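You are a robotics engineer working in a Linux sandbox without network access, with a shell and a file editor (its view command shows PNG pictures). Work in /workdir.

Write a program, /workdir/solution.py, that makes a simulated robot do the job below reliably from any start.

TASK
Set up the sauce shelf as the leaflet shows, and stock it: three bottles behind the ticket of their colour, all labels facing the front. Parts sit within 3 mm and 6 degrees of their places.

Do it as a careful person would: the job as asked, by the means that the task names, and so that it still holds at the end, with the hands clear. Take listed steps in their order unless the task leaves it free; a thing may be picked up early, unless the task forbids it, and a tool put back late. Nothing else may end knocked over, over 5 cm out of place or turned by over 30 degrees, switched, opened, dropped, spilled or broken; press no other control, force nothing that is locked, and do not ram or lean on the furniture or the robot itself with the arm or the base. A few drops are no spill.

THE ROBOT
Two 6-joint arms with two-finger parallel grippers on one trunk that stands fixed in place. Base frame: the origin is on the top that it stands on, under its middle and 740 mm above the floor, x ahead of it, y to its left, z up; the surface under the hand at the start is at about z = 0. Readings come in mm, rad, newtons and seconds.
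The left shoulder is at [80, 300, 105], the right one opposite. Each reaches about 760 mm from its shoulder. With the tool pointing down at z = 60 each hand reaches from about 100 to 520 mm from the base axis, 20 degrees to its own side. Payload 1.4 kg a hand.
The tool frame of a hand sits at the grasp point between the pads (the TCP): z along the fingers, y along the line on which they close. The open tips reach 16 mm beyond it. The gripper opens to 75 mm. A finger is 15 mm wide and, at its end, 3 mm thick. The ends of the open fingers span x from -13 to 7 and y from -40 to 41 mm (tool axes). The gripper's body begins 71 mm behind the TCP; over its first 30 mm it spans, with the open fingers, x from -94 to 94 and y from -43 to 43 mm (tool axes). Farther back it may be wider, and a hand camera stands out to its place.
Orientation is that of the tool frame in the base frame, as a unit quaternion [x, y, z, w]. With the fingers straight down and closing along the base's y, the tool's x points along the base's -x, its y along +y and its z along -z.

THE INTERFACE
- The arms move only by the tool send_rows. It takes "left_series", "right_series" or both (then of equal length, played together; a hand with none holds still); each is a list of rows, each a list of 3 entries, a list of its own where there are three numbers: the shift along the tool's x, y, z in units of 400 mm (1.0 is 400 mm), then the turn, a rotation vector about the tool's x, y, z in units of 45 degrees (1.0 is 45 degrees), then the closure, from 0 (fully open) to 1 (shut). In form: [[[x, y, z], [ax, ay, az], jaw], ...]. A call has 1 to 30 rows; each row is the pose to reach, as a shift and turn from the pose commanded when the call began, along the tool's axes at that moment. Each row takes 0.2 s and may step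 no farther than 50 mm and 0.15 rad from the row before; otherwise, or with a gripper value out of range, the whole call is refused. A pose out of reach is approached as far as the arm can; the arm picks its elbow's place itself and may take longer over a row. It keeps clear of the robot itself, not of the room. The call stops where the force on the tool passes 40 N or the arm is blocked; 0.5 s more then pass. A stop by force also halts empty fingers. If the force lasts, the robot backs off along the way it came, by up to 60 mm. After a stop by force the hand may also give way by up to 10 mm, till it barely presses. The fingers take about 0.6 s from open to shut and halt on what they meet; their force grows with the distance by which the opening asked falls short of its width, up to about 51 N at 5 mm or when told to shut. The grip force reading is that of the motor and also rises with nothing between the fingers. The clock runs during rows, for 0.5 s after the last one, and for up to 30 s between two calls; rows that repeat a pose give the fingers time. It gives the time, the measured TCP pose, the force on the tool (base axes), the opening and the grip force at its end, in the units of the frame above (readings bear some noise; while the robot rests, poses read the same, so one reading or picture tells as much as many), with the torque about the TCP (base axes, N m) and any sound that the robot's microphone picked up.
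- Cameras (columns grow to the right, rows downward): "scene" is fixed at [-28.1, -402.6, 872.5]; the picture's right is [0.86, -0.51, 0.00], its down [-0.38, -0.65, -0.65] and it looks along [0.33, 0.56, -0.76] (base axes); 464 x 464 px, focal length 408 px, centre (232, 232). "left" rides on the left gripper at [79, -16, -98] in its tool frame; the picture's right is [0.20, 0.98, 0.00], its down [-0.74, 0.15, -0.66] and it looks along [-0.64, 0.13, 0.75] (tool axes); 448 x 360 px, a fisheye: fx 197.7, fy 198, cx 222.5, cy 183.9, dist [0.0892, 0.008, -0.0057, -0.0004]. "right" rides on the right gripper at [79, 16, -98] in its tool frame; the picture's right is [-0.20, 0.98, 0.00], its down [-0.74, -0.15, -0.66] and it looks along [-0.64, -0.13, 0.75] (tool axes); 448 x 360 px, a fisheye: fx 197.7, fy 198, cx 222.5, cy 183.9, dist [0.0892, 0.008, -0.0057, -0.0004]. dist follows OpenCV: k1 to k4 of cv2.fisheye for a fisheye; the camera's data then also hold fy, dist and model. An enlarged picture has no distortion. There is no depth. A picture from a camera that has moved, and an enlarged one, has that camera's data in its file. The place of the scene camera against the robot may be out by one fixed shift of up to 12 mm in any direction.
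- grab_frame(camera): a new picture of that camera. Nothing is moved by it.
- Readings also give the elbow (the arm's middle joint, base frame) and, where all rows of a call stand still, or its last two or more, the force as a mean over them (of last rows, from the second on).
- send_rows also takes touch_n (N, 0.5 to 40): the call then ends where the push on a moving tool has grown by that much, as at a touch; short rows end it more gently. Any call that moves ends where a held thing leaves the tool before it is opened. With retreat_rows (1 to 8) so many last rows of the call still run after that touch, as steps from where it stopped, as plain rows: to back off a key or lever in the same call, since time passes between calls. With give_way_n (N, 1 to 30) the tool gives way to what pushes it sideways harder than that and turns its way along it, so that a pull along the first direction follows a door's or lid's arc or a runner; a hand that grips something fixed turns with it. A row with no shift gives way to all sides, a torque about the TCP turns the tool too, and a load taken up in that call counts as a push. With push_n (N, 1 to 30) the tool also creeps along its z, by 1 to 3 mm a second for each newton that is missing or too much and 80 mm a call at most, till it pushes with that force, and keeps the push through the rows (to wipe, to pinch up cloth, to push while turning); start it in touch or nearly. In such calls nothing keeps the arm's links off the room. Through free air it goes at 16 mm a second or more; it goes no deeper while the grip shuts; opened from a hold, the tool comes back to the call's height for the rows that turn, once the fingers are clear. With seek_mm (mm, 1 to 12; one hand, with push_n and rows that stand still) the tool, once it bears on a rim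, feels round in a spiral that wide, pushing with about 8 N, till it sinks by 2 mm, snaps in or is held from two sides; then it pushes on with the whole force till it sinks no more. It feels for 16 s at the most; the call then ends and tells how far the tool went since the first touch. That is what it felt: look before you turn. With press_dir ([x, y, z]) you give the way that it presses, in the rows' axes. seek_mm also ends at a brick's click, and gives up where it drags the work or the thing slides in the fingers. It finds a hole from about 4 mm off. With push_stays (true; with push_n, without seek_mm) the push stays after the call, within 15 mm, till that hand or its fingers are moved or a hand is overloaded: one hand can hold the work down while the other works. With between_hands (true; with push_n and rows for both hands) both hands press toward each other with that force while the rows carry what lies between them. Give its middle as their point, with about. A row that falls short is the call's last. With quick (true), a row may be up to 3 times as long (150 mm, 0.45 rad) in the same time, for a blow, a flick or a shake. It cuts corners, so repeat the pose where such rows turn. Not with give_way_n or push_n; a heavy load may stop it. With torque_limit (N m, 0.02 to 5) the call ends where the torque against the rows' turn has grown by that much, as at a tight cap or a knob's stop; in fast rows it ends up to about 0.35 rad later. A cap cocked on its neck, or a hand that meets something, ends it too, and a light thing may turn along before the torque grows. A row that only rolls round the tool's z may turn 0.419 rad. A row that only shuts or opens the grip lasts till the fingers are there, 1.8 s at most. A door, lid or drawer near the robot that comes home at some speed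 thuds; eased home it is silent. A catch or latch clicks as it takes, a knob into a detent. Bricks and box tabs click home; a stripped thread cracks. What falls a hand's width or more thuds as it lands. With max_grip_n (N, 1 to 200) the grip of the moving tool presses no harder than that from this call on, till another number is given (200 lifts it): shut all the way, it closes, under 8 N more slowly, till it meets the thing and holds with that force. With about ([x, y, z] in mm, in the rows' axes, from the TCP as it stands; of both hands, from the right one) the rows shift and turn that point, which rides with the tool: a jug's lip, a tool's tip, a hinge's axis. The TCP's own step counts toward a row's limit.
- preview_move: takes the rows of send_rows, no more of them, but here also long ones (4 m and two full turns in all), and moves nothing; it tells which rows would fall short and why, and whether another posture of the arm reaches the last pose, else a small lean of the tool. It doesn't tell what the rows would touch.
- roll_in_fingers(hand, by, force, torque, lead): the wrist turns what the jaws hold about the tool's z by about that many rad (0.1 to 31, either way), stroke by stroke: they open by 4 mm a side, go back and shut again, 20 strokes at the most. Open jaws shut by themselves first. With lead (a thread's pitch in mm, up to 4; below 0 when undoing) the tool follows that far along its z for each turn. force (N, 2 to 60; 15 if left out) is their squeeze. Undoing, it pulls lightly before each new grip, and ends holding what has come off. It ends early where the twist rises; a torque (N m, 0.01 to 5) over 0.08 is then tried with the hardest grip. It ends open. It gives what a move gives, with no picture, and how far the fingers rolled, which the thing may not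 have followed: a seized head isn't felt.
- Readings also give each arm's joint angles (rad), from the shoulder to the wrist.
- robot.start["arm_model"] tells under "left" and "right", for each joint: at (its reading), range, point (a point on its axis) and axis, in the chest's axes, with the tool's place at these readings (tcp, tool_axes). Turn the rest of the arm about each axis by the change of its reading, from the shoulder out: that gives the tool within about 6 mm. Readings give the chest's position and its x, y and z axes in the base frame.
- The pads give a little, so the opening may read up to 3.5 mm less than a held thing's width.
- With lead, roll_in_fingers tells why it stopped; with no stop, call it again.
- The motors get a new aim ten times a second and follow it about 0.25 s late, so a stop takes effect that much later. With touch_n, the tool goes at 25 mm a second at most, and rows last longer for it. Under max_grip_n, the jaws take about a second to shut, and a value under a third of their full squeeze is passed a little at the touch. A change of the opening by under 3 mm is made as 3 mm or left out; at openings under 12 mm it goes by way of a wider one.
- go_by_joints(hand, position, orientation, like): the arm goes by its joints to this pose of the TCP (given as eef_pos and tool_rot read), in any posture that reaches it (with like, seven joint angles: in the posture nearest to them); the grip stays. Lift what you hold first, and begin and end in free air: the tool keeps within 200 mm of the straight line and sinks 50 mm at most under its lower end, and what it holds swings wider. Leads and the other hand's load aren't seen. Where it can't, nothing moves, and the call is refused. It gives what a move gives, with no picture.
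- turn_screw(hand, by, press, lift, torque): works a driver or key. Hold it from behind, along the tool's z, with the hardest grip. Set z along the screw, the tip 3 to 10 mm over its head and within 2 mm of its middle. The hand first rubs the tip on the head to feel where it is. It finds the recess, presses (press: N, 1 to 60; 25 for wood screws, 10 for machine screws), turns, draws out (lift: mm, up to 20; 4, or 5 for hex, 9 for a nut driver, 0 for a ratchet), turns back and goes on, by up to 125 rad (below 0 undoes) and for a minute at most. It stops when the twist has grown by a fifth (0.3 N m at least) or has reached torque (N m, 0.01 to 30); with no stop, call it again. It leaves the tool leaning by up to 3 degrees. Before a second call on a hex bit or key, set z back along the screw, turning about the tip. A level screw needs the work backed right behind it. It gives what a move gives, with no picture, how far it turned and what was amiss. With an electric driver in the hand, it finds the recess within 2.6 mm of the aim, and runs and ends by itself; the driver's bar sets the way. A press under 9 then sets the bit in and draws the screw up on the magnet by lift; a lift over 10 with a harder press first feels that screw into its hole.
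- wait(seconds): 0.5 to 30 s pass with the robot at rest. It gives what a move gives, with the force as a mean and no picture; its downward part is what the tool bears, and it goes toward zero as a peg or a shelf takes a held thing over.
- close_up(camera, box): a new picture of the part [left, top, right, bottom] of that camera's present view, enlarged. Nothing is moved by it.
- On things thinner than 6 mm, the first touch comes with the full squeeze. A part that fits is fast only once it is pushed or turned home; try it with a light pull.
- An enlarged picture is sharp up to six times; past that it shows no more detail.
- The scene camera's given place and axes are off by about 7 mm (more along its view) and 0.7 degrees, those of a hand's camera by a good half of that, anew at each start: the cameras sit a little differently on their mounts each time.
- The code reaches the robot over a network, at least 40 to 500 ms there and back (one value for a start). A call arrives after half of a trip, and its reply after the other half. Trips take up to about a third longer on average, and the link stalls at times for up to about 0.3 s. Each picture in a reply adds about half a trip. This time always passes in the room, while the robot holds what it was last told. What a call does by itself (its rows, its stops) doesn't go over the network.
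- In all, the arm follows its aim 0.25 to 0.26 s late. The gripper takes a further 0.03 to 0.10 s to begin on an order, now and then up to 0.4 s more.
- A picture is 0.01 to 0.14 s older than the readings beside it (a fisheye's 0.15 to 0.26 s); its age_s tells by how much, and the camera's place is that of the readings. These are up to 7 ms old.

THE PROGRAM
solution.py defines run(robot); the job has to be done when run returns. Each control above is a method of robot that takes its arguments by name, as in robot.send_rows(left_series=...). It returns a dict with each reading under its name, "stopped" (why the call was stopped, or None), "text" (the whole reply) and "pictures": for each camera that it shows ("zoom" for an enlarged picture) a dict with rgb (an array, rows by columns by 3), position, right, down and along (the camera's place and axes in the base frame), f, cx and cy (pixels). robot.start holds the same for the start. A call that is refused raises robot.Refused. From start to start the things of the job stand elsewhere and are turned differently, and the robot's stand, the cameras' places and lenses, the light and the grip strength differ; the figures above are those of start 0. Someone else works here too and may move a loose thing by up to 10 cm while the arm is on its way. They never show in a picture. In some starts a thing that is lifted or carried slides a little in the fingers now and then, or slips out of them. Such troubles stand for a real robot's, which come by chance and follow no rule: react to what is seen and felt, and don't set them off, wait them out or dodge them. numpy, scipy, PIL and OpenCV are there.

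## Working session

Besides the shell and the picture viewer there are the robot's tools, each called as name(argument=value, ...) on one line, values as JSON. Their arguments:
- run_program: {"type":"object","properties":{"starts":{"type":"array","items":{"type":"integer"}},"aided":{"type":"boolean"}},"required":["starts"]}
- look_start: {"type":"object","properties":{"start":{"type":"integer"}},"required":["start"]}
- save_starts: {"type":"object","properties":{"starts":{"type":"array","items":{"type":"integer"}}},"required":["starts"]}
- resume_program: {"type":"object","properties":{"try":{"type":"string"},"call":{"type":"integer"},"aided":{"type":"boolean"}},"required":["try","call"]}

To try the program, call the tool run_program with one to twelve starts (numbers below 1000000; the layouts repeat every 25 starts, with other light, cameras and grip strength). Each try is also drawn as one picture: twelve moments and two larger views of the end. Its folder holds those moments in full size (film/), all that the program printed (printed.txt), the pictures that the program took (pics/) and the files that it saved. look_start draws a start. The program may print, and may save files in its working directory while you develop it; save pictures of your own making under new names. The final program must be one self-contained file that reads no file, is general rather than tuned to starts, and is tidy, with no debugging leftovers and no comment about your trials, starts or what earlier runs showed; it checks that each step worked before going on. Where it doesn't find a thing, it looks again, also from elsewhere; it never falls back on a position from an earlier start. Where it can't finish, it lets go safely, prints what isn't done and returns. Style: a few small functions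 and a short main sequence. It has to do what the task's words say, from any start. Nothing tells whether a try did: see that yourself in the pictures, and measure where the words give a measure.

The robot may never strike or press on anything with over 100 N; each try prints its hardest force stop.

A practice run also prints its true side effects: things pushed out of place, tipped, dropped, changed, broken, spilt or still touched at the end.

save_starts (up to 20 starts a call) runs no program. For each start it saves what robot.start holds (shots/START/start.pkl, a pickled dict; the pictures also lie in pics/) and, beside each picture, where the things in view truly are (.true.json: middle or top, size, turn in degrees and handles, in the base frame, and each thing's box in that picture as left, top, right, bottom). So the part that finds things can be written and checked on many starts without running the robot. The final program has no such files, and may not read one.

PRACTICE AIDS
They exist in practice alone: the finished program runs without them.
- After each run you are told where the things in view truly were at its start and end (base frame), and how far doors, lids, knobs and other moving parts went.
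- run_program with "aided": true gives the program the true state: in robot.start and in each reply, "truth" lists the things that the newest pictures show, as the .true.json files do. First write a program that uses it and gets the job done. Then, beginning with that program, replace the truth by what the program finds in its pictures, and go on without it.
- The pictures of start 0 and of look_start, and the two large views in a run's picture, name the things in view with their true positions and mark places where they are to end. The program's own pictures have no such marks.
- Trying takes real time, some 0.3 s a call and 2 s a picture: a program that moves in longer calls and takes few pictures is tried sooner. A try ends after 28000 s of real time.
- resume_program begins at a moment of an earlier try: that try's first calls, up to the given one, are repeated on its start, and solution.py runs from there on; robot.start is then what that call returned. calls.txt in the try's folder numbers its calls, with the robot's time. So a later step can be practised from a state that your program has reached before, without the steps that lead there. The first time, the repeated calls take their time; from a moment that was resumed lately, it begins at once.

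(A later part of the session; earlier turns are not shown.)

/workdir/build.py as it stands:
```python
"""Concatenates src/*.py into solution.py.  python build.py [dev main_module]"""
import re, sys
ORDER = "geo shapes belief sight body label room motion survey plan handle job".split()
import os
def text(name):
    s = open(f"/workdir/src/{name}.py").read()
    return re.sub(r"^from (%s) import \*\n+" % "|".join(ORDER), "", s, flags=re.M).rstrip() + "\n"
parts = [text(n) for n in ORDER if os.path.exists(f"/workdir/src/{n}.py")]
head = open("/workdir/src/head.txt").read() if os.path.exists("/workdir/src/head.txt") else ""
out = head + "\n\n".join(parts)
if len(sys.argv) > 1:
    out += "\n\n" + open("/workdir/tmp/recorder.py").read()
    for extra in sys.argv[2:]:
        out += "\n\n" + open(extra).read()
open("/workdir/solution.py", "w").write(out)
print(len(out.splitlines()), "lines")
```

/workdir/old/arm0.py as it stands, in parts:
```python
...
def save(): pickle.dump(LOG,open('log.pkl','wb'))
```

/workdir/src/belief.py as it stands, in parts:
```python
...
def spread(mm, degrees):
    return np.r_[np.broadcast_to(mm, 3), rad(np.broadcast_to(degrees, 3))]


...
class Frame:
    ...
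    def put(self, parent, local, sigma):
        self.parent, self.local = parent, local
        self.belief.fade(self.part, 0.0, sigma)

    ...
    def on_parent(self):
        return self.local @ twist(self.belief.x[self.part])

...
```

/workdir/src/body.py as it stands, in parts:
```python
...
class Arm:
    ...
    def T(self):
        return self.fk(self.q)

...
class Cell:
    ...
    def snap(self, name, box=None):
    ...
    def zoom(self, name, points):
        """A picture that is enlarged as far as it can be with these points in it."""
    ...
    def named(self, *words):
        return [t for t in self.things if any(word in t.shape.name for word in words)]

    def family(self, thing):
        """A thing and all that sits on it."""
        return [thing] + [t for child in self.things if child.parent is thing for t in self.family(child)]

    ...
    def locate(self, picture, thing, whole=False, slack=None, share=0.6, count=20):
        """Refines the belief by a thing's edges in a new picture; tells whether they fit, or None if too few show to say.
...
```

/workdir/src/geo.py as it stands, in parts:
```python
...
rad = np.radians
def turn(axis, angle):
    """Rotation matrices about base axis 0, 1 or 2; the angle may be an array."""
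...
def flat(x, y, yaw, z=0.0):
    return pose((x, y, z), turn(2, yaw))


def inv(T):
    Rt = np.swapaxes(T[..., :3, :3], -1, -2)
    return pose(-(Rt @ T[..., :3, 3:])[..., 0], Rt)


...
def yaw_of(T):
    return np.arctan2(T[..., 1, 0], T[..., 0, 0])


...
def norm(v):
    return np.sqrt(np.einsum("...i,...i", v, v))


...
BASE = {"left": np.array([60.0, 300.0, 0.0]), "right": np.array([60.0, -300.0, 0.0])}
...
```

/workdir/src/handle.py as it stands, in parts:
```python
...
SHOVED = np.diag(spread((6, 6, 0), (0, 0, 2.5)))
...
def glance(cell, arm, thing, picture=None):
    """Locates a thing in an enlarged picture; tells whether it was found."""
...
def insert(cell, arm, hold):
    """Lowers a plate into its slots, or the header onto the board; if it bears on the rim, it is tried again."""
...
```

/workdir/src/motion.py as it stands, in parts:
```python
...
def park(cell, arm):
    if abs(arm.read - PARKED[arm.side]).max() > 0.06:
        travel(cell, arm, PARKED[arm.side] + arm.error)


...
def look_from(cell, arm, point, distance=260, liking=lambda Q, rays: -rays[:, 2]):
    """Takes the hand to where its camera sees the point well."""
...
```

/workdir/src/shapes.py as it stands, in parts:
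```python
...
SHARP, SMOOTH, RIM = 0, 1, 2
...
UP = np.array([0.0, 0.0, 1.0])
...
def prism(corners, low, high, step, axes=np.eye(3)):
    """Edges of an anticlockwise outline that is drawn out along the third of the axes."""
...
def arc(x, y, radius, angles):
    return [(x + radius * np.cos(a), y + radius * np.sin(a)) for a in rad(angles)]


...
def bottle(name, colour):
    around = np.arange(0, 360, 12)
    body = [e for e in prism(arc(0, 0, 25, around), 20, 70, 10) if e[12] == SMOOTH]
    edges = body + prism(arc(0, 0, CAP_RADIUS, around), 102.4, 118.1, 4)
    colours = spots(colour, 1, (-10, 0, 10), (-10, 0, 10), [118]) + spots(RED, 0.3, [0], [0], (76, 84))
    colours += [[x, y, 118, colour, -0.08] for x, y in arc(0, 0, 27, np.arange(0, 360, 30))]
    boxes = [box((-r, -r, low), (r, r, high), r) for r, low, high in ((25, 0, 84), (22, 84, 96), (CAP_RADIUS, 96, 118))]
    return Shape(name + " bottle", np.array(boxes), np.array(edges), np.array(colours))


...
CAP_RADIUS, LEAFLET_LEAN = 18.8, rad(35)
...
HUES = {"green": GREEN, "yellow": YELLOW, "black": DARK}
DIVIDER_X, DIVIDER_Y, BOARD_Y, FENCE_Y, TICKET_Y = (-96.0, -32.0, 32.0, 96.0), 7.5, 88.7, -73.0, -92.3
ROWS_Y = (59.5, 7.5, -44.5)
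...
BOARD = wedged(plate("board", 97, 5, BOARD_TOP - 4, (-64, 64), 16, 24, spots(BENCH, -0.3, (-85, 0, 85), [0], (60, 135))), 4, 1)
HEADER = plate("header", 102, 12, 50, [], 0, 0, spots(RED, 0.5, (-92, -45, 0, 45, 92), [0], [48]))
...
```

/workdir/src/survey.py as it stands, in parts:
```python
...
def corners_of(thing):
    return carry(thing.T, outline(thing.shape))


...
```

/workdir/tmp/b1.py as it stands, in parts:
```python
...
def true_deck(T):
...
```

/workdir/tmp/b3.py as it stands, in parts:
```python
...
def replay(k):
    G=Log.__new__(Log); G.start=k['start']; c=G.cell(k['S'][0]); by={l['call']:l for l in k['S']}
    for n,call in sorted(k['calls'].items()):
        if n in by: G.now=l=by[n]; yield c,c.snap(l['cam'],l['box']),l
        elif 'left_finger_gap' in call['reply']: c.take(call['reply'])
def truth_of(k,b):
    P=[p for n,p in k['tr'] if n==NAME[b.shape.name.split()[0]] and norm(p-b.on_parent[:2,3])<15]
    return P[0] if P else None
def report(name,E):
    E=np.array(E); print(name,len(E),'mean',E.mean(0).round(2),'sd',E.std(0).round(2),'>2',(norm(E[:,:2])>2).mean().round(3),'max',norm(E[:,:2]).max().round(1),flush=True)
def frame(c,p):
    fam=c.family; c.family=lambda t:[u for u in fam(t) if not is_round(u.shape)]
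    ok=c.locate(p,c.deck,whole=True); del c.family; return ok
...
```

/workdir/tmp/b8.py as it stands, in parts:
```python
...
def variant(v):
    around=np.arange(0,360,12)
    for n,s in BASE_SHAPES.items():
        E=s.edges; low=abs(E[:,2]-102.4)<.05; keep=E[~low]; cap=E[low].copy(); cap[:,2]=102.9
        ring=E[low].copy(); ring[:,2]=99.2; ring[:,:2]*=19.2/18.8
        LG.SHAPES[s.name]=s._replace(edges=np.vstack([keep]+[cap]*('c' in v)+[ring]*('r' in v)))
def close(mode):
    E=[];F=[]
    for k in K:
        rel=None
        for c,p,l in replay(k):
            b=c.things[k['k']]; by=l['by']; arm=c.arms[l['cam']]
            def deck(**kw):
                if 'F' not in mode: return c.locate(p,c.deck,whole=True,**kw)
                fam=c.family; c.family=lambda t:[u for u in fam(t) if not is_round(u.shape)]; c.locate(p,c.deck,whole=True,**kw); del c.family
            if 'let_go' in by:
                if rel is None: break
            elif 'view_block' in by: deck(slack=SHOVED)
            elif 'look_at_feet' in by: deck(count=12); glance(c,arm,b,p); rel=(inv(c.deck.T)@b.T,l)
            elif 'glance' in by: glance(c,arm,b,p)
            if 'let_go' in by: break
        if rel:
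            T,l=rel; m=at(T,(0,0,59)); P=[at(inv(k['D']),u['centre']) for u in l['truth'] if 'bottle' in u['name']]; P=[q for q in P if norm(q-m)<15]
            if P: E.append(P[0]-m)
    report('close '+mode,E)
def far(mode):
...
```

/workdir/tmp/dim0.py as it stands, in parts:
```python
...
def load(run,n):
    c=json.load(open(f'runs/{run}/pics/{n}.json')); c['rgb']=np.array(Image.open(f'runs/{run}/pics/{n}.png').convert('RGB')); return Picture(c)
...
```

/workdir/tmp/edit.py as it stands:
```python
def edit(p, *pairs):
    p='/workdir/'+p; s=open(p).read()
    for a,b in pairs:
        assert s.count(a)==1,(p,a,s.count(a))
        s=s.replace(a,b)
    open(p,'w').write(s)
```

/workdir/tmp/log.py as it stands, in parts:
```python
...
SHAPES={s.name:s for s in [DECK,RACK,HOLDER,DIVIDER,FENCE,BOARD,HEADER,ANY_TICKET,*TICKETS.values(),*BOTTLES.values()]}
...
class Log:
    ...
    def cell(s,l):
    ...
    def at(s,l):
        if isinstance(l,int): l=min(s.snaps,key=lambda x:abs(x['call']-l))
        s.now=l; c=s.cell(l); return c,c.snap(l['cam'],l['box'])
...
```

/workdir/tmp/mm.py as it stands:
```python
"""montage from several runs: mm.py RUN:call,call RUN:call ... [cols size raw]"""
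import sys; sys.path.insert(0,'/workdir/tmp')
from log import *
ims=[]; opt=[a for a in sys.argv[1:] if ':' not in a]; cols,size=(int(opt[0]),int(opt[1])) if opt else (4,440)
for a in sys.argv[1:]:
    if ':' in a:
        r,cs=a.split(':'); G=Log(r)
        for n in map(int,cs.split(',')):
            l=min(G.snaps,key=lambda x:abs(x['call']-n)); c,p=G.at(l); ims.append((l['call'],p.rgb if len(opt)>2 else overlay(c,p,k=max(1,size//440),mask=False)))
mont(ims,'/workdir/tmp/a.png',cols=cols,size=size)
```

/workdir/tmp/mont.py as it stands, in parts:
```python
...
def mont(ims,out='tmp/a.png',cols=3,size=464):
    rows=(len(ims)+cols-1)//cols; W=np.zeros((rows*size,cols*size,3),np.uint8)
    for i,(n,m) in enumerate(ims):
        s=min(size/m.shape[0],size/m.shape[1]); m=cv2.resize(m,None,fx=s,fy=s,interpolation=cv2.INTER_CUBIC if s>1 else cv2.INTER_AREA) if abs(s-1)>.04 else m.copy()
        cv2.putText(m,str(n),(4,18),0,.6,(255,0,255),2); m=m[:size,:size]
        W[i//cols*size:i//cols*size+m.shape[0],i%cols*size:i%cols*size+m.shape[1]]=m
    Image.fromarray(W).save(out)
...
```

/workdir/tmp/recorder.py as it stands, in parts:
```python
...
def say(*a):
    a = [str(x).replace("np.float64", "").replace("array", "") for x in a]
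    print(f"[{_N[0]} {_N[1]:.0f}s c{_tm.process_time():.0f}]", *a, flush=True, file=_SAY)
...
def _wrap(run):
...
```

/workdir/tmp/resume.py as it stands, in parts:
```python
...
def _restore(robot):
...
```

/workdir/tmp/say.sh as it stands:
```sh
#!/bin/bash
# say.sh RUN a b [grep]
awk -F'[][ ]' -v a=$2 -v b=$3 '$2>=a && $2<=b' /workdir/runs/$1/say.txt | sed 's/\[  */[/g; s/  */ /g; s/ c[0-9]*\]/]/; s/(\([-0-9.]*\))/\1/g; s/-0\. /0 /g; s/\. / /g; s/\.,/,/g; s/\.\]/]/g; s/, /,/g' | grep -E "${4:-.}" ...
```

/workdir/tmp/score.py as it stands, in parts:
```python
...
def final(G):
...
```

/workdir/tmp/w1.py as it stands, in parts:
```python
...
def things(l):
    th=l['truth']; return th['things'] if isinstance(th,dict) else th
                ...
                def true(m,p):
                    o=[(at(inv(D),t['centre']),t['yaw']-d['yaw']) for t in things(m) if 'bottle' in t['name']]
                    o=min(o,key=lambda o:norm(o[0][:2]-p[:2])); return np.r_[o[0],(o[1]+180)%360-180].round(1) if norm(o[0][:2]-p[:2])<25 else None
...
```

```bash
cd /workdir; python - <<'E'
import sys; sys.path.insert(0,'tmp')
from edit import edit
edit('tmp/b8.py',("if P: E.append(P[0]-m)\n    report('close '+mode,E)","""if P: E.append(P[0]-m); F.append([int(k['run'].split('start')[-1]),l['call'],*m[:2],*(P[0]-m),*at(inv(c.deck.T),p.T[:3,3]),np.degrees(T[1,2]),np.degrees(T[0,2]),l['cam']=='left'])
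    report('close '+mode,E); F=np.array(F); np.save(f'/workdir/tmp/b8_{mode}.npy',F)
    for y in ROWS_Y: report(f' row {y}',F[abs(F[:,3]-y)<20,4:7])"""))
E
(python tmp/b8.py close rF > tmp/o1.txt 2>&1 &  python tmp/b8.py close crF > tmp/o2.txt 2>&1; wait); cat tmp/o1.txt tmp/o2.txt; python - <<'E'
import numpy as np; np.set_printoptions(precision=1,suppress=True,linewidth=200)
F=np.load('/workdir/tmp/b8_crF.npy'); print(F[np.argsort(-abs(F[:,5]))[:14]]); print(np.corrcoef(F[:,[4,5,6,7,8,9,10,11,12]].T)[:3].round(2).tolist())
for s in np.unique(F[:,0]): print(int(s),F[F[:,0]==s,5].round(1).tolist(),end='; ')
E
```

```text
close rF 139 mean [-0.07  1.52  0.31] sd [0.96 1.63 0.8 ] >2 0.338 max 10.6
 row 59.5 47 mean [0.02 2.19 0.41] sd [0.58 1.98 0.79] >2 0.404 max 10.6
 row 7.5 46 mean [0.07 1.33 0.41] sd [1.23 1.27 0.83] >2 0.348 max 6.1
 row -44.5 46 mean [-0.29  1.01  0.13] sd [0.94 1.29 0.74] >2 0.261 max 5.8
close crF 139 mean [-0.09  1.15  0.42] sd [0.89 1.67 0.81] >2 0.295 max 10.8
 row 59.5 47 mean [0.06 1.6  0.45] sd [0.56 2.07 0.79] >2 0.298 max 10.8
 row 7.5 46 mean [0.01 1.   0.58] sd [1.05 1.43 0.8 ] >2 0.348 max 4.6
 row -44.5 46 mean [-0.33  0.84  0.22] sd [0.94 1.3  0.78] >2 0.239 max 5.3
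[[ 114.   424.   -64.7   48.7    0.5   10.8    0.2 -110.7 -108.4  205.6    0.2   -0.1    1. ]
 [ 121.   475.   -61.6   51.8   -0.4    8.2   -0.5  -16.1 -118.4  180.7   -0.4   -0.2    1. ]
 [ 133.   622.    -2.3  -42.7   -1.5    5.1   -1.6   66.7 -190.1  149.3   -0.4    0.1    0. ]
 [ 124.   474.     0.6   57.3   -0.2    4.7   -0.5   14.7 -105.   191.2    0.5    0.1    1. ]
 [ 142.   759.     0.1  -44.3   -1.3    4.4   -1.1  -91.    35.8  245.9    0.4   -0.4    1. ]
 [ 147.   675.    -2.4    2.7    1.5    4.3    2.6   38.2  101.7  264.4    1.8    1.3    1. ]
 [ 124.   447.   -64.7   57.3    0.1    4.3   -0.6  -48.5 -108.1  194.    -0.1    0.2    1. ]
 [ 125.   622.     0.1    4.6    0.     3.7   -0.1  157.8  -44.3  178.2   -0.2   -1.     0. ]
 [ 121.   560.    -0.2    5.7    0.1    3.6    1.6   68.8 -142.4  149.    -0.7   -0.2    0. ]
 [ 122.   711.    -2.3    3.8    1.5    3.3    2.2   45.3   85.7  262.1    0.7    1.     1. ]
 [ 147.   707.    -0.8  -43.4   -1.4    3.2    1.5  -90.6   38.4  230.5   -0.8    0.6    1. ]
 [ 173.   442.     1.5   55.1   -0.3    3.2    0.2  -11.9 -100.4  132.2    0.6   -0.2    0. ]
 [ 142.   495.     0.8    3.8    0.8    3.1   -0.  -115.8 -107.2  178.     0.3   -0.1    0. ]
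 [ 173.   526.   -64.5    4.8   -1.1    3.     0.3  -16.4 -152.8  153.8    1.2    0.2    0. ]]
[[1.0, -0.05, 0.2, -0.01, -0.08, 0.01, 0.18, 0.26, 0.1], [-0.05, 1.0, -0.03, -0.05, 0.18, -0.08, 0.14, 0.06, -0.01], [0.2, -0.03, 1.0, 0.06, 0.51, 0.3, 0.09, 0.11, 0.12]]
103 [2.5, 2.9, 0.5, -1.7, 0.6, 0.5, 0.8]; 104 [2.2, 0.1, 0.7, 1.0, -0.8, 0.3]; 107 [0.0, -1.2, 0.1, 0.5, -0.4, 0.9]; 114 [0.2, 10.8, -0.5, 0.2, 0.7, -1.3]; 121 [1.0, 8.2, 0.2, 3.6, -0.7, -0.7]; 122 [0.3, 2.6, 1.5, 3.3, 1.9, 1.4, 2.1]; 124 [4.3, 4.7, 1.4, 1.5, 0.4, 0.1]; 125 [1.6, 2.4, -0.6, 3.7, 1.8, 0.7]; 126 [1.0, 2.4, 0.7, 1.9, -0.2, -0.5, 0.3]; 127 [1.7, 1.3, 0.2, 1.0, 0.9, 1.1]; 130 [1.5, 1.5, 2.0, 0.9, 1.4, 2.9]; 131 [0.7, 2.1, -2.0, 1.0, -0.4, 0.3]; 133 [2.2, 0.5, 2.9, 0.8, 5.1, 0.9]; 134 [1.7, 2.3, -1.2, 1.8, -0.4, 0.5]; 138 [0.9, 0.6, 1.2, 0.2, 0.6, -0.1, 1.5]; 140 [1.5, 0.7, 1.6, 0.3, 2.7, 1.6]; 141 [0.4, 0.2, -0.7, 1.7, 0.3, 0.3]; 142 [1.6, -0.4, 3.1, -0.4, 1.1, 0.3, 4.4]; 147 [0.1, 1.2, 1.7, 4.3, 3.2, 2.2]; 156 [-1.3, 0.9, -0.7, 1.5, 0.6, -2.3, 0.1, -0.4]; 158 [1.6, 1.4, 0.8, 1.8, 0.5, 1.0]; 173 [0.6, 3.2, 1.4, 3.0, 0.2, 1.1]; 
```

```bash
cd /workdir; tmp/say.sh 026_start114 412 432 | cut -c1-150; python tmp/mm.py 026_start114:424 026_start121:475 026_start124:474 026_start133:622 028_start142:759 028_start147:675 3 448
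```

```text
[416 794s] locate deck ok [(327,0.69),(340,0.72)] [-0.6 -0.7 -0.5] [0 0.1 0 ]
[417 794s] locate green bottle ok [(27,1.0),(27,1.0)] [1.6 1.1 0.5] [0.1 -0.5 0 ]
[418 797s] settled [0.2 0.5 -0.1 0 0 0.3]
[421 805s] swoop [[0.8,-3.7,3.9],[0.8,-3.6,3.9]] [-3 -1 1 3 1 1]
[422 805s] locate deck ok [(143,0.88)] [0.4 -1.3 0.2] [-0.3 0.1 0 ]
[422 805s] locate green bottle ok [(26,1.0),(26,1.0)] [0 -0.2 0 ] [-0.1 0 0 ]
[422 805s] feet 1 [[0.4,-2.5,3.7],[0.4,-2.4,3.9]]
[423 808s] swoop [[-1.6,0.6,3.7],[-1.6,0.2,3.6]] [1 6 -8 8 -3 10]
[424 808s] locate deck ok [(129,0.89)] [-1.1 1 -1 ] [0.1 0.3 0.1]
[424 808s] locate green bottle ok [(26,1.0),(26,1.0)] [0 -0.1 0 ] [0 0 0]
[424 808s] feet 1 [[-0.7,-0.2,4.1],[-0.7,-0.8,4.2]]
[425 810s] lower -4.0 [[-0.3,-0.0,-0.0],[-0.3,-0.8,0.2]]
[425 810s] stood [[-0.3,-0.0,-0.0],[-0.3,-0.8,0.2]]
[429 814s] locate deck NO [(15,1.0)] [0 0 -0] [0 0 -0]
[430 814s] locate green bottle ok [(62,0.95),(62,0.95)] [0 1.3 -0.7] [0.2 0 0.1]
[430 814s] SITS green bottle [-0.5 -0.4 -0.3 0 0 -1.2]
[430 814s] MARK
[430 814s] PLAN yellow bottle [('l',0.98,([0,0,114]),30,37,([0,140])),('l',0.98,([0,0,114]),30,37,([-39,66]))]
[432 826s] locate yellow bottle ok [(59,0.96),(59,0.86)] [2.2 -2.4 1.9] [-0.5 -0.4 -0.1]
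```

View /workdir/tmp/a.png

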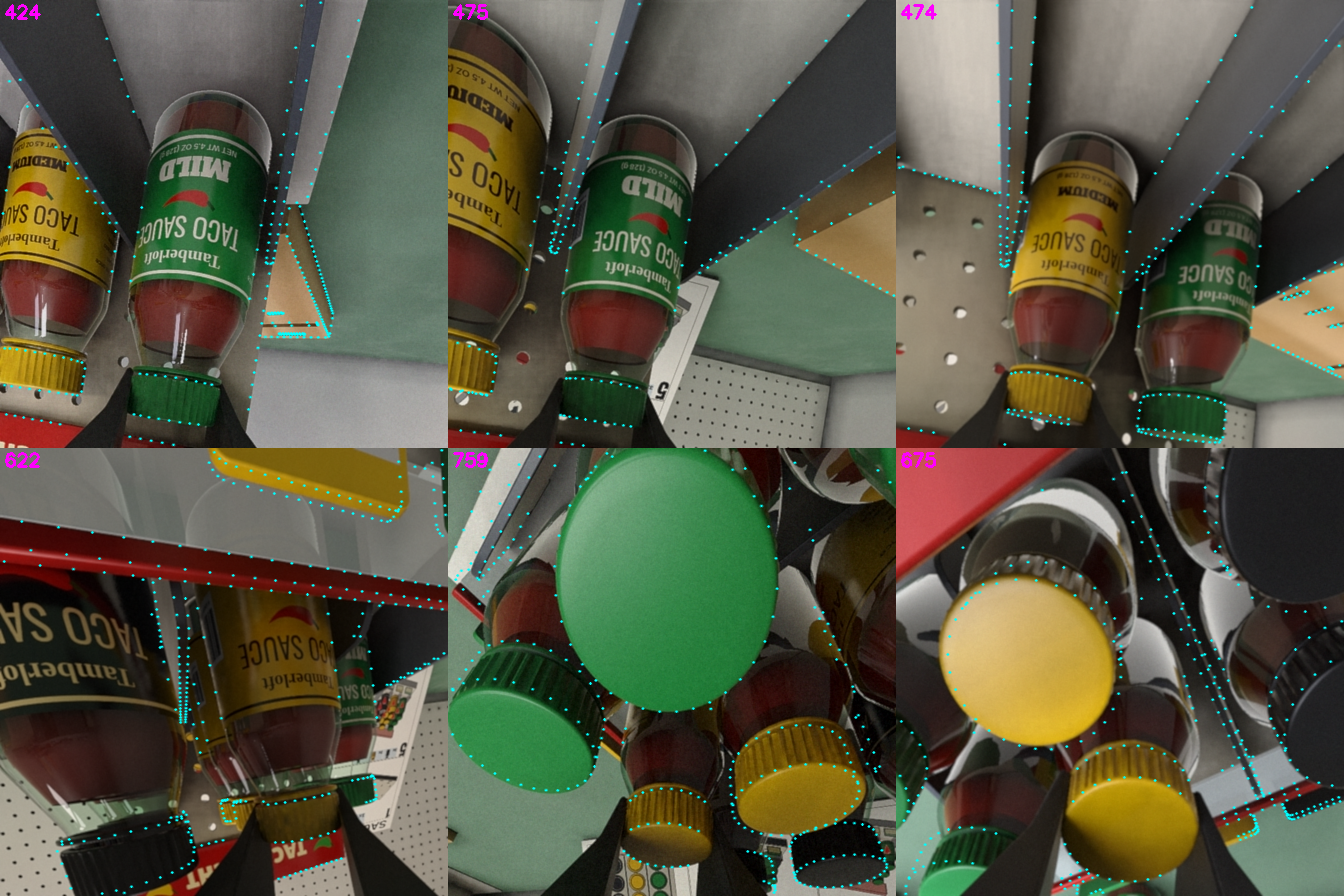

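```bash
cd /workdir; sed -n '1,/^def read_label/p' src/label.py | cut -c1-170
```

```text
from body import *

LABEL_ANGLES, LABEL_HEIGHTS = np.arange(-180.0, 180), np.arange(12, 76, 0.5)
PAPER_AND_INK = {"green bottle": ((0.1, 0.45, 0.18), (0.7, 0.75, 0.65)),
                 "yellow bottle": ((0.75, 0.6, 0.07), (0.15, 0.12, 0.05)),
                 "black bottle": ((0.12, 0.15, 0.14), (0.75, 0.7, 0.5))}


def label_print(name):
    """The side of a bottle, unrolled: patches of (from, to) degrees, (from, to) height and colour."""
    paper, ink = np.array(PAPER_AND_INK[name])
    letters = [(a - 4, a + 4, 47.5, 55, 0.55) for a in (-43, -34, -24, -13, 2.2, 12.3, 22.5, 33.5, 44)]
    inked = [(-103, 103, 18.2, 69.6, 0), (-103, 103, 66.5, 67.5, 1), (-103, 103, 20.5, 21.5, 1), (-98, -74, 27, 62, 0.08),
             (-33, 33, 59, 62.5, 0.55), (-29, 29, 27.5, 33.5, 0.8), (-33, 33, 23, 25, 0.4), *letters]
    patches = [(*place, paper + share * (ink - paper)) for *place, share in inked]
    patches += [(-16, 6, 38.5, 43, (0.7, 0.13, 0.08)), (6, 18, 40, 43, (0.7, 0.13, 0.08)),
                (64.5, 99.5, 28.4, 48.8, 0.75), (66.5, 97, 33, 47.3, 0.4)]
    image = np.zeros((len(LABEL_HEIGHTS), len(LABEL_ANGLES), 3)) + (0.28, 0.15, 0.13)
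    for a, b, low, high, colour in patches:
        image[np.ix_((LABEL_HEIGHTS >= low) & (LABEL_HEIGHTS < high), (LABEL_ANGLES >= a) & (LABEL_ANGLES < b))] = colour
    return image


def relief(image, weight):
    """Colours without the shading round the bottle."""
    image = np.log(cv2.GaussianBlur(image, (0, 0), 1.2) + 0.12)
    return image - (image * weight[..., None]).sum(0) / (weight.sum(0)[:, None] + 1e-6)


def unrolled(cell, picture, bottle):
    """The bottle's side as the picture shows it: its points, colours and how well each is seen."""
    normals = np.c_[np.sin(rad(LABEL_ANGLES)), -np.cos(rad(LABEL_ANGLES)), 0 * LABEL_ANGLES]
    points = 25 * normals + LABEL_HEIGHTS[:, None, None] * UP
    C = inv(picture.T) @ bottle.T
    eye, uv = inv(C)[:3, 3], picture.project(carry(C, points))
    weight = ramp(((eye - points) * normals).sum(2) / norm(eye - points), 0.15, 0.5) * picture.shows(uv)
    for other in cell.things:
        if other is not bottle and norm(other.T[:3, 3] - bottle.T[:3, 3]) < 300:
            seen = weight > 0
            weight[seen] *= ~behind(points[seen], eye, inv(bottle.T) @ other.T, other.shape.boxes, 2.0)
    return points, sample(picture.balanced(), uv), weight


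def round_about(a, b):
    """Sums of products of two unrolled sides, for each turn of the second."""
    return np.fft.irfft(np.fft.rfft(a, axis=1) * np.conj(np.fft.rfft(b, axis=1)), axis=1)


def match_label(cell, picture, bottle):
    """The label's best fit: its score, its lead over other turns, its turn, its rise and where it is seen."""
    points, colours, weight = unrolled(cell, picture, bottle)
    if weight.sum() < (4500 if bottle.labelled else 1500):
        return 0.0, 0.0, 0.0, 0.0, None
    seen, printed = relief(colours, weight), relief(label_print(bottle.shape.name), np.ones(weight.shape))
    rises, scores = np.arange(-10, 11), []
    for rise in rises:
        wanted = np.roll(printed, rise, 0)
        power = round_about(weight, (wanted ** 2).sum(2)).sum(0)
        scores.append(round_about(seen * weight[..., None], wanted).sum((0, 2)) / np.sqrt(power + 0.002 * weight.sum()))
    scores = np.array(scores) / np.sqrt((seen ** 2 * weight[..., None]).sum() + 1e-6)
    rise, shift = np.unravel_index(scores.argmax(), scores.shape)
    around = np.roll(scores.max(0), -shift)
    on_label = weight * np.roll(abs(LABEL_ANGLES) < 106, shift)
    middle = (points * on_label[..., None]).sum((0, 1)) / (on_label.sum() + 1e-6)
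    return around[0], around[0] - around[20:-20].max(), wrap(rad(shift)), rises[rise] / 2, middle


def read_label(cell, picture, bottle):
```

```bash
cd /workdir; python - <<'E'
import sys; sys.path.insert(0,'tmp')
from edit import edit
edit('tmp/b8.py',("        LG.SHAPES[s.name]=s._replace(edges=np.vstack([keep]+","""        if 'B' in v: keep=np.vstack([keep[keep[:,2]>80],[e for e in prism(arc(0,0,25.25,np.arange(0,360,6)),20,68,6) if e[12]==SMOOTH]])
        if 'L' in v: keep=np.vstack([keep,[[*(25.2*n+z*UP),*np.cross(UP,n),*n,*(n+.01*UP),SHARP] for z in (18.2,69.6) for n in turn(2,rad(np.arange(-90,91,12)-90))[:,:,0]]])
        LG.SHAPES[s.name]=s._replace(edges=np.vstack([keep]+"""))
E
(python tmp/b8.py close rFB rFBL > tmp/o1.txt 2>&1 &  python tmp/b8.py close crFB crFBL > tmp/o2.txt 2>&1; wait); cat tmp/o1.txt tmp/o2.txt
```

```text
close rFB 139 mean [-0.12  1.25  0.25] sd [0.93 1.59 0.89] >2 0.288 max 10.5
 row 59.5 47 mean [-0.04  1.62  0.23] sd [0.52 2.14 0.89] >2 0.383 max 10.5
 row 7.5 46 mean [0.08 1.21 0.43] sd [1.2  1.1  0.94] >2 0.283 max 6.5
 row -44.5 46 mean [-0.39  0.89  0.1 ] sd [0.9  1.22 0.82] >2 0.196 max 4.7
close rFBL 139 mean [0.   1.63 0.1 ] sd [1.05 1.55 0.83] >2 0.374 max 11.2
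 row 59.5 47 mean [-0.01  2.13  0.26] sd [0.54 2.09 0.82] >2 0.447 max 11.2
 row 7.5 46 mean [0.21 1.56 0.13] sd [1.4  0.95 0.85] >2 0.457 max 7.0
 row -44.5 46 mean [-0.21  1.18 -0.08] sd [1.   1.19 0.78] >2 0.217 max 6.8
close crFB 139 mean [-0.09  0.85  0.43] sd [0.93 1.7  0.81] >2 0.223 max 10.2
 row 59.5 47 mean [0.04 1.   0.42] sd [0.54 2.16 0.78] >2 0.128 max 10.2
 row 7.5 46 mean [0.   0.87 0.6 ] sd [1.1  1.43 0.84] >2 0.326 max 5.4
 row -44.5 46 mean [-0.31  0.68  0.26] sd [1.01 1.38 0.79] >2 0.217 max 5.5
close crFBL 139 mean [0.01 1.59 0.22] sd [1.03 1.53 0.87] >2 0.353 max 11.1
 row 59.5 47 mean [-0.03  2.1   0.32] sd [0.52 2.05 0.86] >2 0.447 max 11.1
 row 7.5 46 mean [0.14 1.54 0.28] sd [1.31 1.06 0.89] >2 0.413 max 6.3
 row -44.5 46 mean [-0.08  1.12  0.05] sd [1.09 1.06 0.83] >2 0.196 max 6.2
```

```bash
cd /workdir; cat > tmp/b9.py <<'E'
from b8 import *
variant('crFB'); np.set_printoptions(precision=1,suppress=True,linewidth=200)
for r,n in (('114',424),('121',475),('133',622)):
    k=next(k for k in K if k['run'].endswith(r) and n in k['calls'])
    for c,p,l in replay(k):
        b=c.things[k['k']]; by=l['by']; arm=c.arms[l['cam']]
        if 'let_go' in by: break
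        w=lambda:at(inv(c.deck.T)@b.T,(0,0,59)); a=w()
        if 'view_block' in by: c.locate(p,c.deck,whole=True,slack=SHOVED)
        elif 'look_at_feet' in by: c.locate(p,c.deck,whole=True,count=12)
        d=w()
        if 'view_block' not in by: glance(c,arm,b,p)
        G=Log.__new__(Log); G.start=k['start']; o=G.cell(l); on=at(inv(o.deck.T)@o.things[k['k']].T,(0,0,59))
        P=[at(inv(k['D']),u['centre']) for u in l['truth'] if 'bottle' in u['name']]; P=[q for q in P if norm(q-d)<20]
        print(r,l['call'],by[-3:],'online',on,'before',a,'deck',d,'bottle',w(),'true',P[:1])
E
cd tmp; python b9.py
```

```text
114 416 ['put_down', 'bring_over', 'view_block'] online [-65.2   8.6 159. ] before [-65.2   8.6 159. ] deck [-64.9   8.8 159.3] bottle [-64.9   8.8 159.3] true [array([-64.4,  10.4, 159. ])]
114 417 ['bring_over', 'glance', 'zoom'] online [-64.9   9.1 159.3] before [-64.9   8.8 159.3] deck [-64.9   8.8 159.3] bottle [-63.6  10.7 159.7] true [array([-64.4,  10.4, 159. ])]
114 422 ['w', 'look_at_feet', 'zoom'] online [-63.2  54.9  98.9] before [-63.1  55.1  99.2] deck [-63.7  56.3  99.2] bottle [-63.7  56.4  99.3] true [array([-63.1,  56.6,  99. ])]
114 424 ['w', 'look_at_feet', 'zoom'] online [-65.4  58.6  98.6] before [-65.3  59.1  99.1] deck [-64.7  59.2  99.9] bottle [-64.7  59.2  99.9] true [array([-64.2,  59.5,  99. ])]
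121 464 ['put_down', 'bring_over', 'view_block'] online [-63.6  20.  161.9] before [-63.6  20.  161.9] deck [-61.2  18.5 162.2] bottle [-61.2  18.5 162.2] true [array([-60.9,  22. , 164. ])]
121 465 ['bring_over', 'glance', 'zoom'] online [-61.1  18.4 162.2] before [-61.2  18.5 162.2] deck [-61.2  18.5 162.2] bottle [-61.8  20.6 163.5] true [array([-60.9,  22. , 164. ])]
121 473 ['w', 'look_at_feet', 'zoom'] online [-62.5  53.4  99. ] before [-62.9  54.3  99.3] deck [-64.1  54.4 100.2] bottle [-64.   54.1 100.3] true [array([-63.8,  56.9, 100. ])]
121 475 ['w', 'look_at_feet', 'zoom'] online [-62.4  57.7  98.2] before [-62.5  57.7  99.1] deck [-61.9  57.6  99.5] bottle [-61.9  57.5  99.5] true [array([-62.,  60.,  99.])]
133 612 ['put_down', 'bring_over', 'view_block'] online [  3.  -54.2 156.8] before [  3.  -54.2 156.8] deck [  2.4 -57.1 154. ] bottle [  2.4 -57.1 154. ] true [array([  1.6, -50.8, 148. ])]
133 613 ['bring_over', 'glance', 'zoom'] online [  2.3 -56.2 154. ] before [  2.4 -57.1 154. ] deck [  2.4 -57.1 154. ] bottle [  1.6 -57.7 152.9] true [array([  2.6, -50.7, 148. ])]
133 620 ['w', 'look_at_feet', 'zoom'] online [ -4.8 -41.2 100.4] before [ -5.  -41.3 100.7] deck [ -4.7 -41.3  96.7] bottle [ -4.6 -41.5  96.7] true [array([ -5.7, -37.9,  95. ])]
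133 622 ['w', 'look_at_feet', 'zoom'] online [ -2.2 -42.   96.2] before [ -2.6 -41.3  96.5] deck [ -2.8 -41.5  96.5] bottle [ -2.8 -41.5  96.5] true [array([ -3.8, -37.6,  95. ])]
```

```bash
cd /workdir; python - <<'E'
import sys; sys.path.insert(0,'tmp')
from edit import edit
edit('src/shapes.py',("""    body = [e for e in prism(arc(0, 0, 25, around), 20, 70, 10) if e[12] == SMOOTH]
    edges = body + prism(arc(0, 0, CAP_RADIUS, around), 102.4, 118.1, 4)
""","""    body = [e for e in prism(arc(0, 0, 25.25, np.arange(0, 360, 6)), 20, 68, 6) if e[12] == SMOOTH]
    ring = [e for e in prism(arc(0, 0, 19.2, around), 99.2, 101, 4) if e[2] < 99.3]
    edges = body + ring + prism(arc(0, 0, CAP_RADIUS, around), 102.9, 118.1, 4)
"""),("7.5, 88.7, -73.0, -92.3","7.5, 89.0, -73.0, -92.5"))
E
cat > tmp/views.py <<'E'
def _views(cell):
    fam = cell.family(cell.deck); pts = np.vstack([corners_of(t) for t in fam]); caps = np.vstack([corners_of(t) for t in fam if t.shape is not HEADER and t.shape is not BOARD])
    point = at(cell.deck.T, (0, 7, 130)); A = cell.deck.T[:3, :3]
    def shots(name, tag):
        say("VIEW", tag, name, at(inv(cell.deck.T), cell.cameras[name].T[:3, 3]).round())
        p = cell.snap(name); cell.locate(p, cell.deck, whole=True); cell.zoom(name, pts if name == "scene" else caps)
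    for arm in cell.arms.values(): park(cell, arm)
    shots("scene", "scene")
    for arm in sorted(cell.arms.values(), key=lambda arm: norm(point - BASE[arm.side])):
        for tag, d, want in (("top", 240, (0, 0.1, -1)), ("left", 240, (0.7, 0.1, -0.7)), ("front", 240, (0, 0.7, -0.7)), ("right", 240, (-0.7, 0.1, -0.7))):
            if look_from(cell, arm, point, d, lambda Q, rays: 6 * rays @ (A @ want)): shots(arm.side, tag)
    for arm in cell.arms.values(): park(cell, arm)
def run(robot): _views(_restore(robot))
run = _wrap(run)
E
grep -h "MARK" runs/028_start127/say.txt | tail -3;  grep -h "MARK" runs/028_start130/say.txt | tail -3; grep -h "MARK" runs/028_start156/say.txt | tail -3; python tmp/resume.py 028_start127 640 tmp/views.py | tail -1
```

```text
[609 1033s c115] MARK
[640 1087s c121] MARK
[646 1097s c129] MARK
[820 1759s c249] MARK
[845 1812s c254] MARK
[852 1829s c262] MARK
[792 1541s c228] MARK
[817 1589s c236] MARK
[823 1601s c246] MARK
marks [99, 125, 148, 171, 192, 217, 240, 258, 293, 316, 338, 364, 390, 417, 447, 461, 485, 510, 532, 558, 583, 609, 640, 646]
```

resume_program(try="028_start127", call=640, aided=true)

```text
start 127: the program ran to its end; ended at 1151 s after 35 calls; force stops 0; side effects: none; picture: runs/029_start127/film.png
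truly, at the start (base frame, mm): shelf deck middle [375.0, 187.0, 18.0], turned -88.0 degrees; lane divider middle [307.0, 386.0, 48.0], turned 21.0 degrees; lane divider middle [294.0, 418.0, 48.0], turned 21.0 degrees; lane divider middle [282.0, 449.0, 48.0], turned 21.0 degrees; lane divider middle [269.0, 481.0, 48.0], turned 21.0 degrees; front fence middle [257.0, 513.0, 45.0], turned 21.0 degrees; back board middle [226.0, 593.0, 94.0], turned 21.0 degrees; header sign middle [242.0, 552.0, 30.0], turned 21.0 degrees; price ticket middle [232.0, -153.0, 30.0], turned -90.0 degrees; mild sauce bottle middle [305.0, -75.0, 59.0], turned -55.0 degrees; mild sauce bottle middle [387.0, 7.0, 59.0], turned -140.0 degrees; mild sauce bottle middle [590.0, -37.0, 59.0], turned -76.0 degrees; price ticket middle [232.0, 3.0, 30.0], turned -90.0 degrees; medium sauce bottle middle [172.0, -95.0, 59.0], turned -93.0 degrees; medium sauce bottle middle [387.0, -75.0, 59.0], turned -30.0 degrees; medium sauce bottle middle [473.0, 10.0, 59.0], turned -160.0 degrees
truly, at the end (base frame, mm): shelf deck middle [375.0, 187.0, 18.0], turned -88.0 degrees; lane divider middle [380.0, 282.0, 53.0], turned 2.0 degrees; lane divider middle [382.0, 219.0, 53.0], turned 2.0 degrees; lane divider middle [383.0, 155.0, 53.0], turned 1.0 degrees; lane divider middle [386.0, 91.0, 53.0], turned 1.0 degrees; front fence middle [302.0, 184.0, 50.0], turned -88.0 degrees; back board middle [465.0, 189.0, 99.0], turned -88.0 degrees; header sign middle [464.0, 188.0, 197.0], turned -88.0 degrees; price ticket middle [281.0, 248.0, 47.0], turned -88.0 degrees; mild sauce bottle middle [384.0, 249.0, 95.0], turned -89.0 degrees; mild sauce bottle middle [435.0, 253.0, 95.0], turned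 -89.0 degrees; mild sauce bottle middle [333.0, 249.0, 95.0], turned -88.0 degrees; price ticket middle [283.0, 184.0, 47.0], turned -88.0 degrees; medium sauce bottle middle [387.0, 187.0, 95.0], turned -92.0 degrees; medium sauce bottle middle [334.0, 187.0, 95.0], turned -89.0 degrees; medium sauce bottle middle [437.0, 186.0, 95.0], turned -91.0 degrees
```

```bash
cd /workdir; grep VIEW runs/029_start127/say.txt; python tmp/resume.py 028_start130 845 tmp/views.py >/dev/null; python - <<'E'
import sys; sys.path.insert(0,'/workdir/tmp')
from log import *
G=Log('029_start127'); ims=[(l['call'],l['data']['rgb']) for l in G.snaps if l['box']]
mont(ims[:8],'/workdir/tmp/a.png',cols=4,size=340)
E
```

```text
[641 1091s c6] VIEW scene scene [-139. -269. 1072.]
[644 1095s c6] VIEW top left [  2.   1. 304.]
[648 1104s c6] VIEW left left [-182.  -54.  273.]
[651 1109s c7] VIEW front left [ -16. -185.  284.]
[654 1114s c7] VIEW right left [102. -51. 328.]
[660 1129s c8] VIEW top right [ 51. -81. 345.]
[663 1132s c8] VIEW left right [ -15. -142.  338.]
[666 1134s c8] VIEW front right [  -1. -204.  256.]
[670 1142s c9] VIEW right right [151. -32. 314.]
```

View /workdir/tmp/a.png

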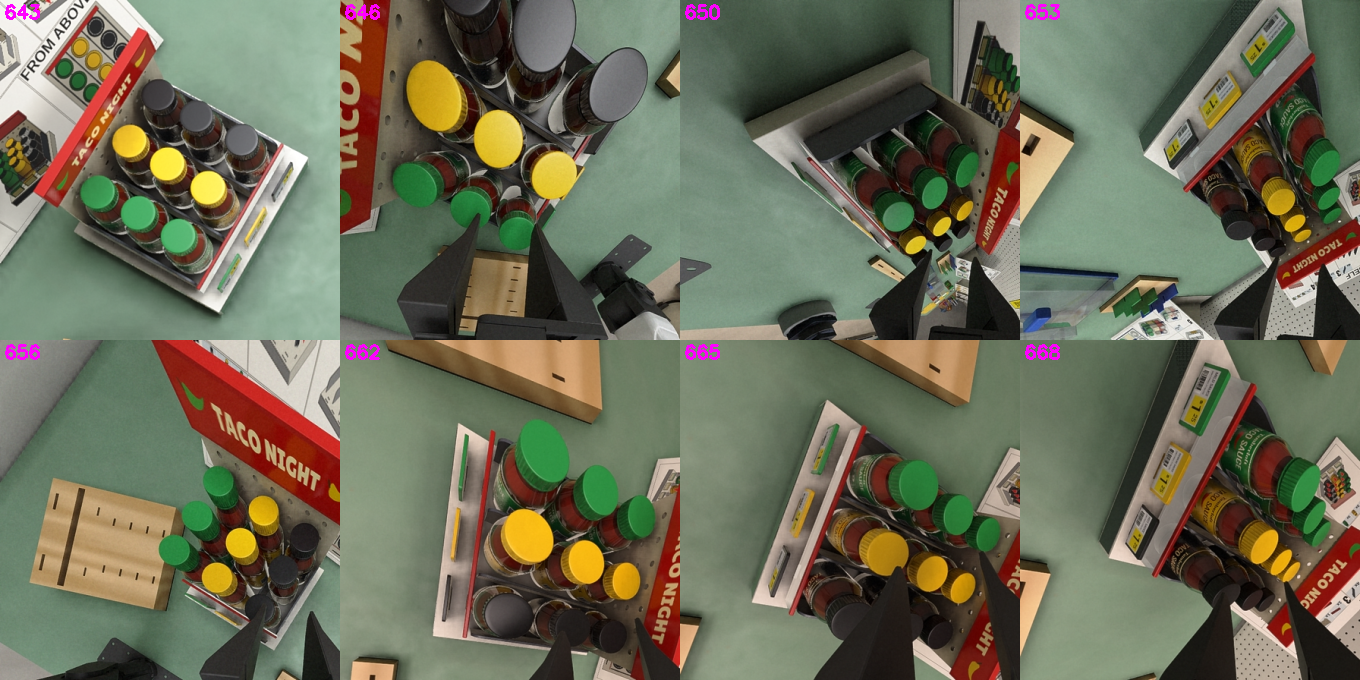

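resume_program(try="028_start130", call=845, aided=true)

```text
start 130: the program ran to its end; ended at 1887 s after 36 calls; force stops 0; side effects: none; picture: runs/030_start130/film.png
truly, at the start (base frame, mm): shelf deck middle [383.0, 190.0, 18.0], turned 75.0 degrees; lane divider middle [229.0, 372.0, 48.0], turned 6.0 degrees; lane divider middle [225.0, 405.0, 48.0], turned 6.0 degrees; lane divider middle [222.0, 439.0, 48.0], turned 6.0 degrees; lane divider middle [219.0, 473.0, 48.0], turned 6.0 degrees; front fence middle [215.0, 508.0, 45.0], turned 6.0 degrees; back board middle [207.0, 593.0, 94.0], turned 6.0 degrees; header sign middle [211.0, 549.0, 30.0], turned 6.0 degrees; price ticket middle [115.0, -40.0, 30.0], turned -109.0 degrees; mild sauce bottle middle [305.0, -75.0, 59.0], turned -55.0 degrees; mild sauce bottle middle [387.0, 7.0, 59.0], turned -140.0 degrees; mild sauce bottle middle [511.0, -164.0, 59.0], turned -48.0 degrees; price ticket middle [167.0, 107.0, 30.0], turned -109.0 degrees; medium sauce bottle middle [307.0, -190.0, 59.0], turned 0.0 degrees; medium sauce bottle middle [387.0, -75.0, 59.0], turned -30.0 degrees; medium sauce bottle middle [469.0, 7.0, 59.0], turned -160.0 degrees
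truly, at the end (base frame, mm): shelf deck middle [383.0, 190.0, 18.0], turned 75.0 degrees; lane divider middle [351.0, 99.0, 53.0], turned -15.0 degrees; lane divider middle [401.0, 285.0, 53.0], turned -15.0 degrees; lane divider middle [384.0, 223.0, 53.0], turned -15.0 degrees; lane divider middle [368.0, 161.0, 53.0], turned -15.0 degrees; front fence middle [454.0, 171.0, 50.0], turned -105.0 degrees; back board middle [298.0, 214.0, 99.0], turned -105.0 degrees; header sign middle [298.0, 213.0, 197.0], turned 75.0 degrees; price ticket middle [455.0, 104.0, 47.0], turned 75.0 degrees; mild sauce bottle middle [311.0, 144.0, 95.0], turned 75.0 degrees; mild sauce bottle middle [408.0, 115.0, 95.0], turned 75.0 degrees; mild sauce bottle middle [359.0, 130.0, 95.0], turned 73.0 degrees; price ticket middle [473.0, 165.0, 47.0], turned 75.0 degrees; medium sauce bottle middle [376.0, 192.0, 95.0], turned 75.0 degrees; medium sauce bottle middle [328.0, 206.0, 95.0], turned 75.0 degrees; medium sauce bottle middle [425.0, 178.0, 95.0], turned 74.0 degrees
```

```bash
cd /workdir; cat > tmp/b10.py <<'E'
import sys; sys.path.insert(0,'/workdir/tmp')
from b3 import *
np.set_printoptions(precision=1,suppress=True,linewidth=200)
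for run in sys.argv[1:]:
    G=Log(run); T=final(Log('028_'+run[4:])); D=inv(true_deck(T))
    k=dict(tr=[(u['name'].split()[0],at(D,u['centre'])[:2]) for u in T if 'bottle' in u['name']])
    for i,l in enumerate(G.snaps):
        if not l['box']: continue
        c,p=G.at(l); B=c.named('bottle')
        for b in B: b.put(c.deck,flat(*b.on_parent[:2,3],yaw_of(b.on_parent),36),spread((2.5,2.5,.05),(.02,.02,1)))
        ok=frame(c,p); oks=[c.locate(p,b,count=14) for b in B]
        E=np.array([truth_of(k,b)-b.on_parent[:2,3] for b in B if truth_of(k,b) is not None])
        print(run,l['call'],l['cam'],at(inv(c.deck.T),p.T[:3,3]).round(),ok,sum(map(bool,oks)),'mean',E.mean(0),'sd',E.std(0), 'black',np.array([b.on_parent[:2,3] for b in B if 'black' in b.shape.name]).ravel())
E
python tmp/b10.py 029_start127 030_start130
python - <<'E'
import sys; sys.path.insert(0,'/workdir/tmp')
from log import *
import json
for i in range(25):
    s=pickle.load(open(f'/workdir/shots/{i}/start.pkl','rb')); p=s['pictures']['scene']; t=json.load(open(glob.glob(f'/workdir/shots/{i}/pics/*scene.true.json')[0]))['things']; d=next(u for u in t if 'deck' in u['name'])
    print(i,at(inv(flat(*d['centre'][:2],rad(d['yaw']))),p['position']).round().tolist(),round(p['f']),end='; ')
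E
```

```text
029_start127 643 scene [-149. -269. 1076.] True 9 mean [0.5 0.4] sd [0.3 0.1] black [ 63.3 -46.4  63.1  61.6  62.2  11.4]
029_start127 646 left [  2.   0. 305.] True 9 mean [0.1 1.8] sd [0.4 0.1] black [ 63.5 -48.5  64.3  60.5  62.6   9.8]
029_start127 650 left [-181.  -55.  272.] True 9 mean [0.4 0.2] sd [0.3 0.2] black [ 61.8 -44.3  63.8  61.8  62.6  11.2]
029_start127 653 left [ -15. -185.  283.] True 9 mean [0.1 0.5] sd [0.4 0.4] black [ 63.7 -45.7  63.5  61.2  62.5  11.6]
029_start127 656 left [102. -53. 328.] True 9 mean [0.9 2.2] sd [0.3 0.3] black [ 63.1 -48.5  63.6  60.2  62.4   9.5]
029_start127 662 right [ 52. -80. 345.] True 9 mean [0.3 0.1] sd [0.3 0.2] black [ 63.8 -45.3  63.5  61.8  61.5  11.8]
029_start127 665 right [ -15. -141.  337.] True 8 mean [-0.  -0.1] sd [0.3 0.2] black [ 63.9 -45.5  63.6  62.1  63.6   7.5]
029_start127 668 right [  -1. -203.  255.] True 9 mean [ 0.1 -0. ] sd [0.3 0.3] black [ 63.9 -45.4  63.7  61.8  63.   12. ]
029_start127 672 right [149. -35. 314.] True 9 mean [0.1 0.4] sd [0.5 0.2] black [ 63.4 -46.2  63.4  61.9  62.3  11.5]
030_start130 848 scene [ -22.  415. 1097.] True 8 mean [0.2 1. ] sd [0.3 0.4] black [ 64.    7.6  64.6 -44.8  65.8  58.6]
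030_start130 851 left [-32.  27. 394.] True 8 mean [-0.1  1.3] sd [0.3 0.3] black [ 64.    6.4  64.2 -44.9  65.4  58.1]
030_start130 854 left [-135.    2.  286.] True 8 mean [0.2 1.2] sd [0.3 0.4] black [ 63.8   7.3  64.  -45.5  65.8  55.1]
030_start130 858 left [-16. -25. 343.] True 9 mean [0.1 2.2] sd [0.1 0.5] black [ 64.2   6.3  64.5 -46.9  66.2  57.4]
030_start130 861 left [133.  95. 321.] True 9 mean [0.6 1.7] sd [0.6 0.4] black [ 64.    6.7  64.9 -45.7  65.8  57.8]
030_start130 867 right [-98.  46. 346.] True 9 mean [0.  2.3] sd [0.3 0.4] black [ 64.4   6.4  64.9 -46.5  66.5  57.6]
030_start130 870 right [-188.   24.  289.] True 9 mean [0.5 1.8] sd [0.4 0.4] black [ 63.9   6.6  64.7 -46.4  66.   57.6]
030_start130 874 right [ -72. -144.  218.] True 8 mean [0.4 2.9] sd [0.4 0.3] black [ 63.9   5.8  64.3 -47.7  65.3  55.9]
030_start130 878 right [-123.   51.  352.] True 9 mean [0.1 2.1] sd [0.3 0.4] black [ 64.4   6.4  65.  -46.6  66.5  57.5]
0 [627.0, -273.0, 872.0] 408; 1 [-166.0, -256.0, 1067.0] 355; 2 [447.0, -604.0, 812.0] 427; 3 [318.0, 33.0, 1137.0] 362; 4 [825.0, -897.0, 804.0] 590; 5 [-92.0, 629.0, 1381.0] 592; 6 [311.0, -215.0, 1030.0] 355; 7 [1136.0, -1115.0, 1268.0] 637; 8 [690.0, -564.0, 676.0] 529; 9 [769.0, -725.0, 1029.0] 637; 10 [532.0, -247.0, 939.0] 449; 11 [814.0, -646.0, 1539.0] 637; 12 [516.0, -452.0, 913.0] 450; 13 [449.0, -523.0, 898.0] 434; 14 [-540.0, -245.0, 1453.0] 515; 15 [-130.0, 449.0, 605.0] 207; 16 [903.0, -389.0, 1025.0] 637; 17 [-370.0, -452.0, 937.0] 462; 18 [503.0, -466.0, 922.0] 447; 19 [665.0, -486.0, 759.0] 527; 20 [409.0, -532.0, 888.0] 440; 21 [480.0, -433.0, 919.0] 440; 22 [-60.0, 337.0, 1122.0] 369; 23 [-526.0, 134.0, 1393.0] 508; 24 [555.0, -725.0, 654.0] 443; 
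```

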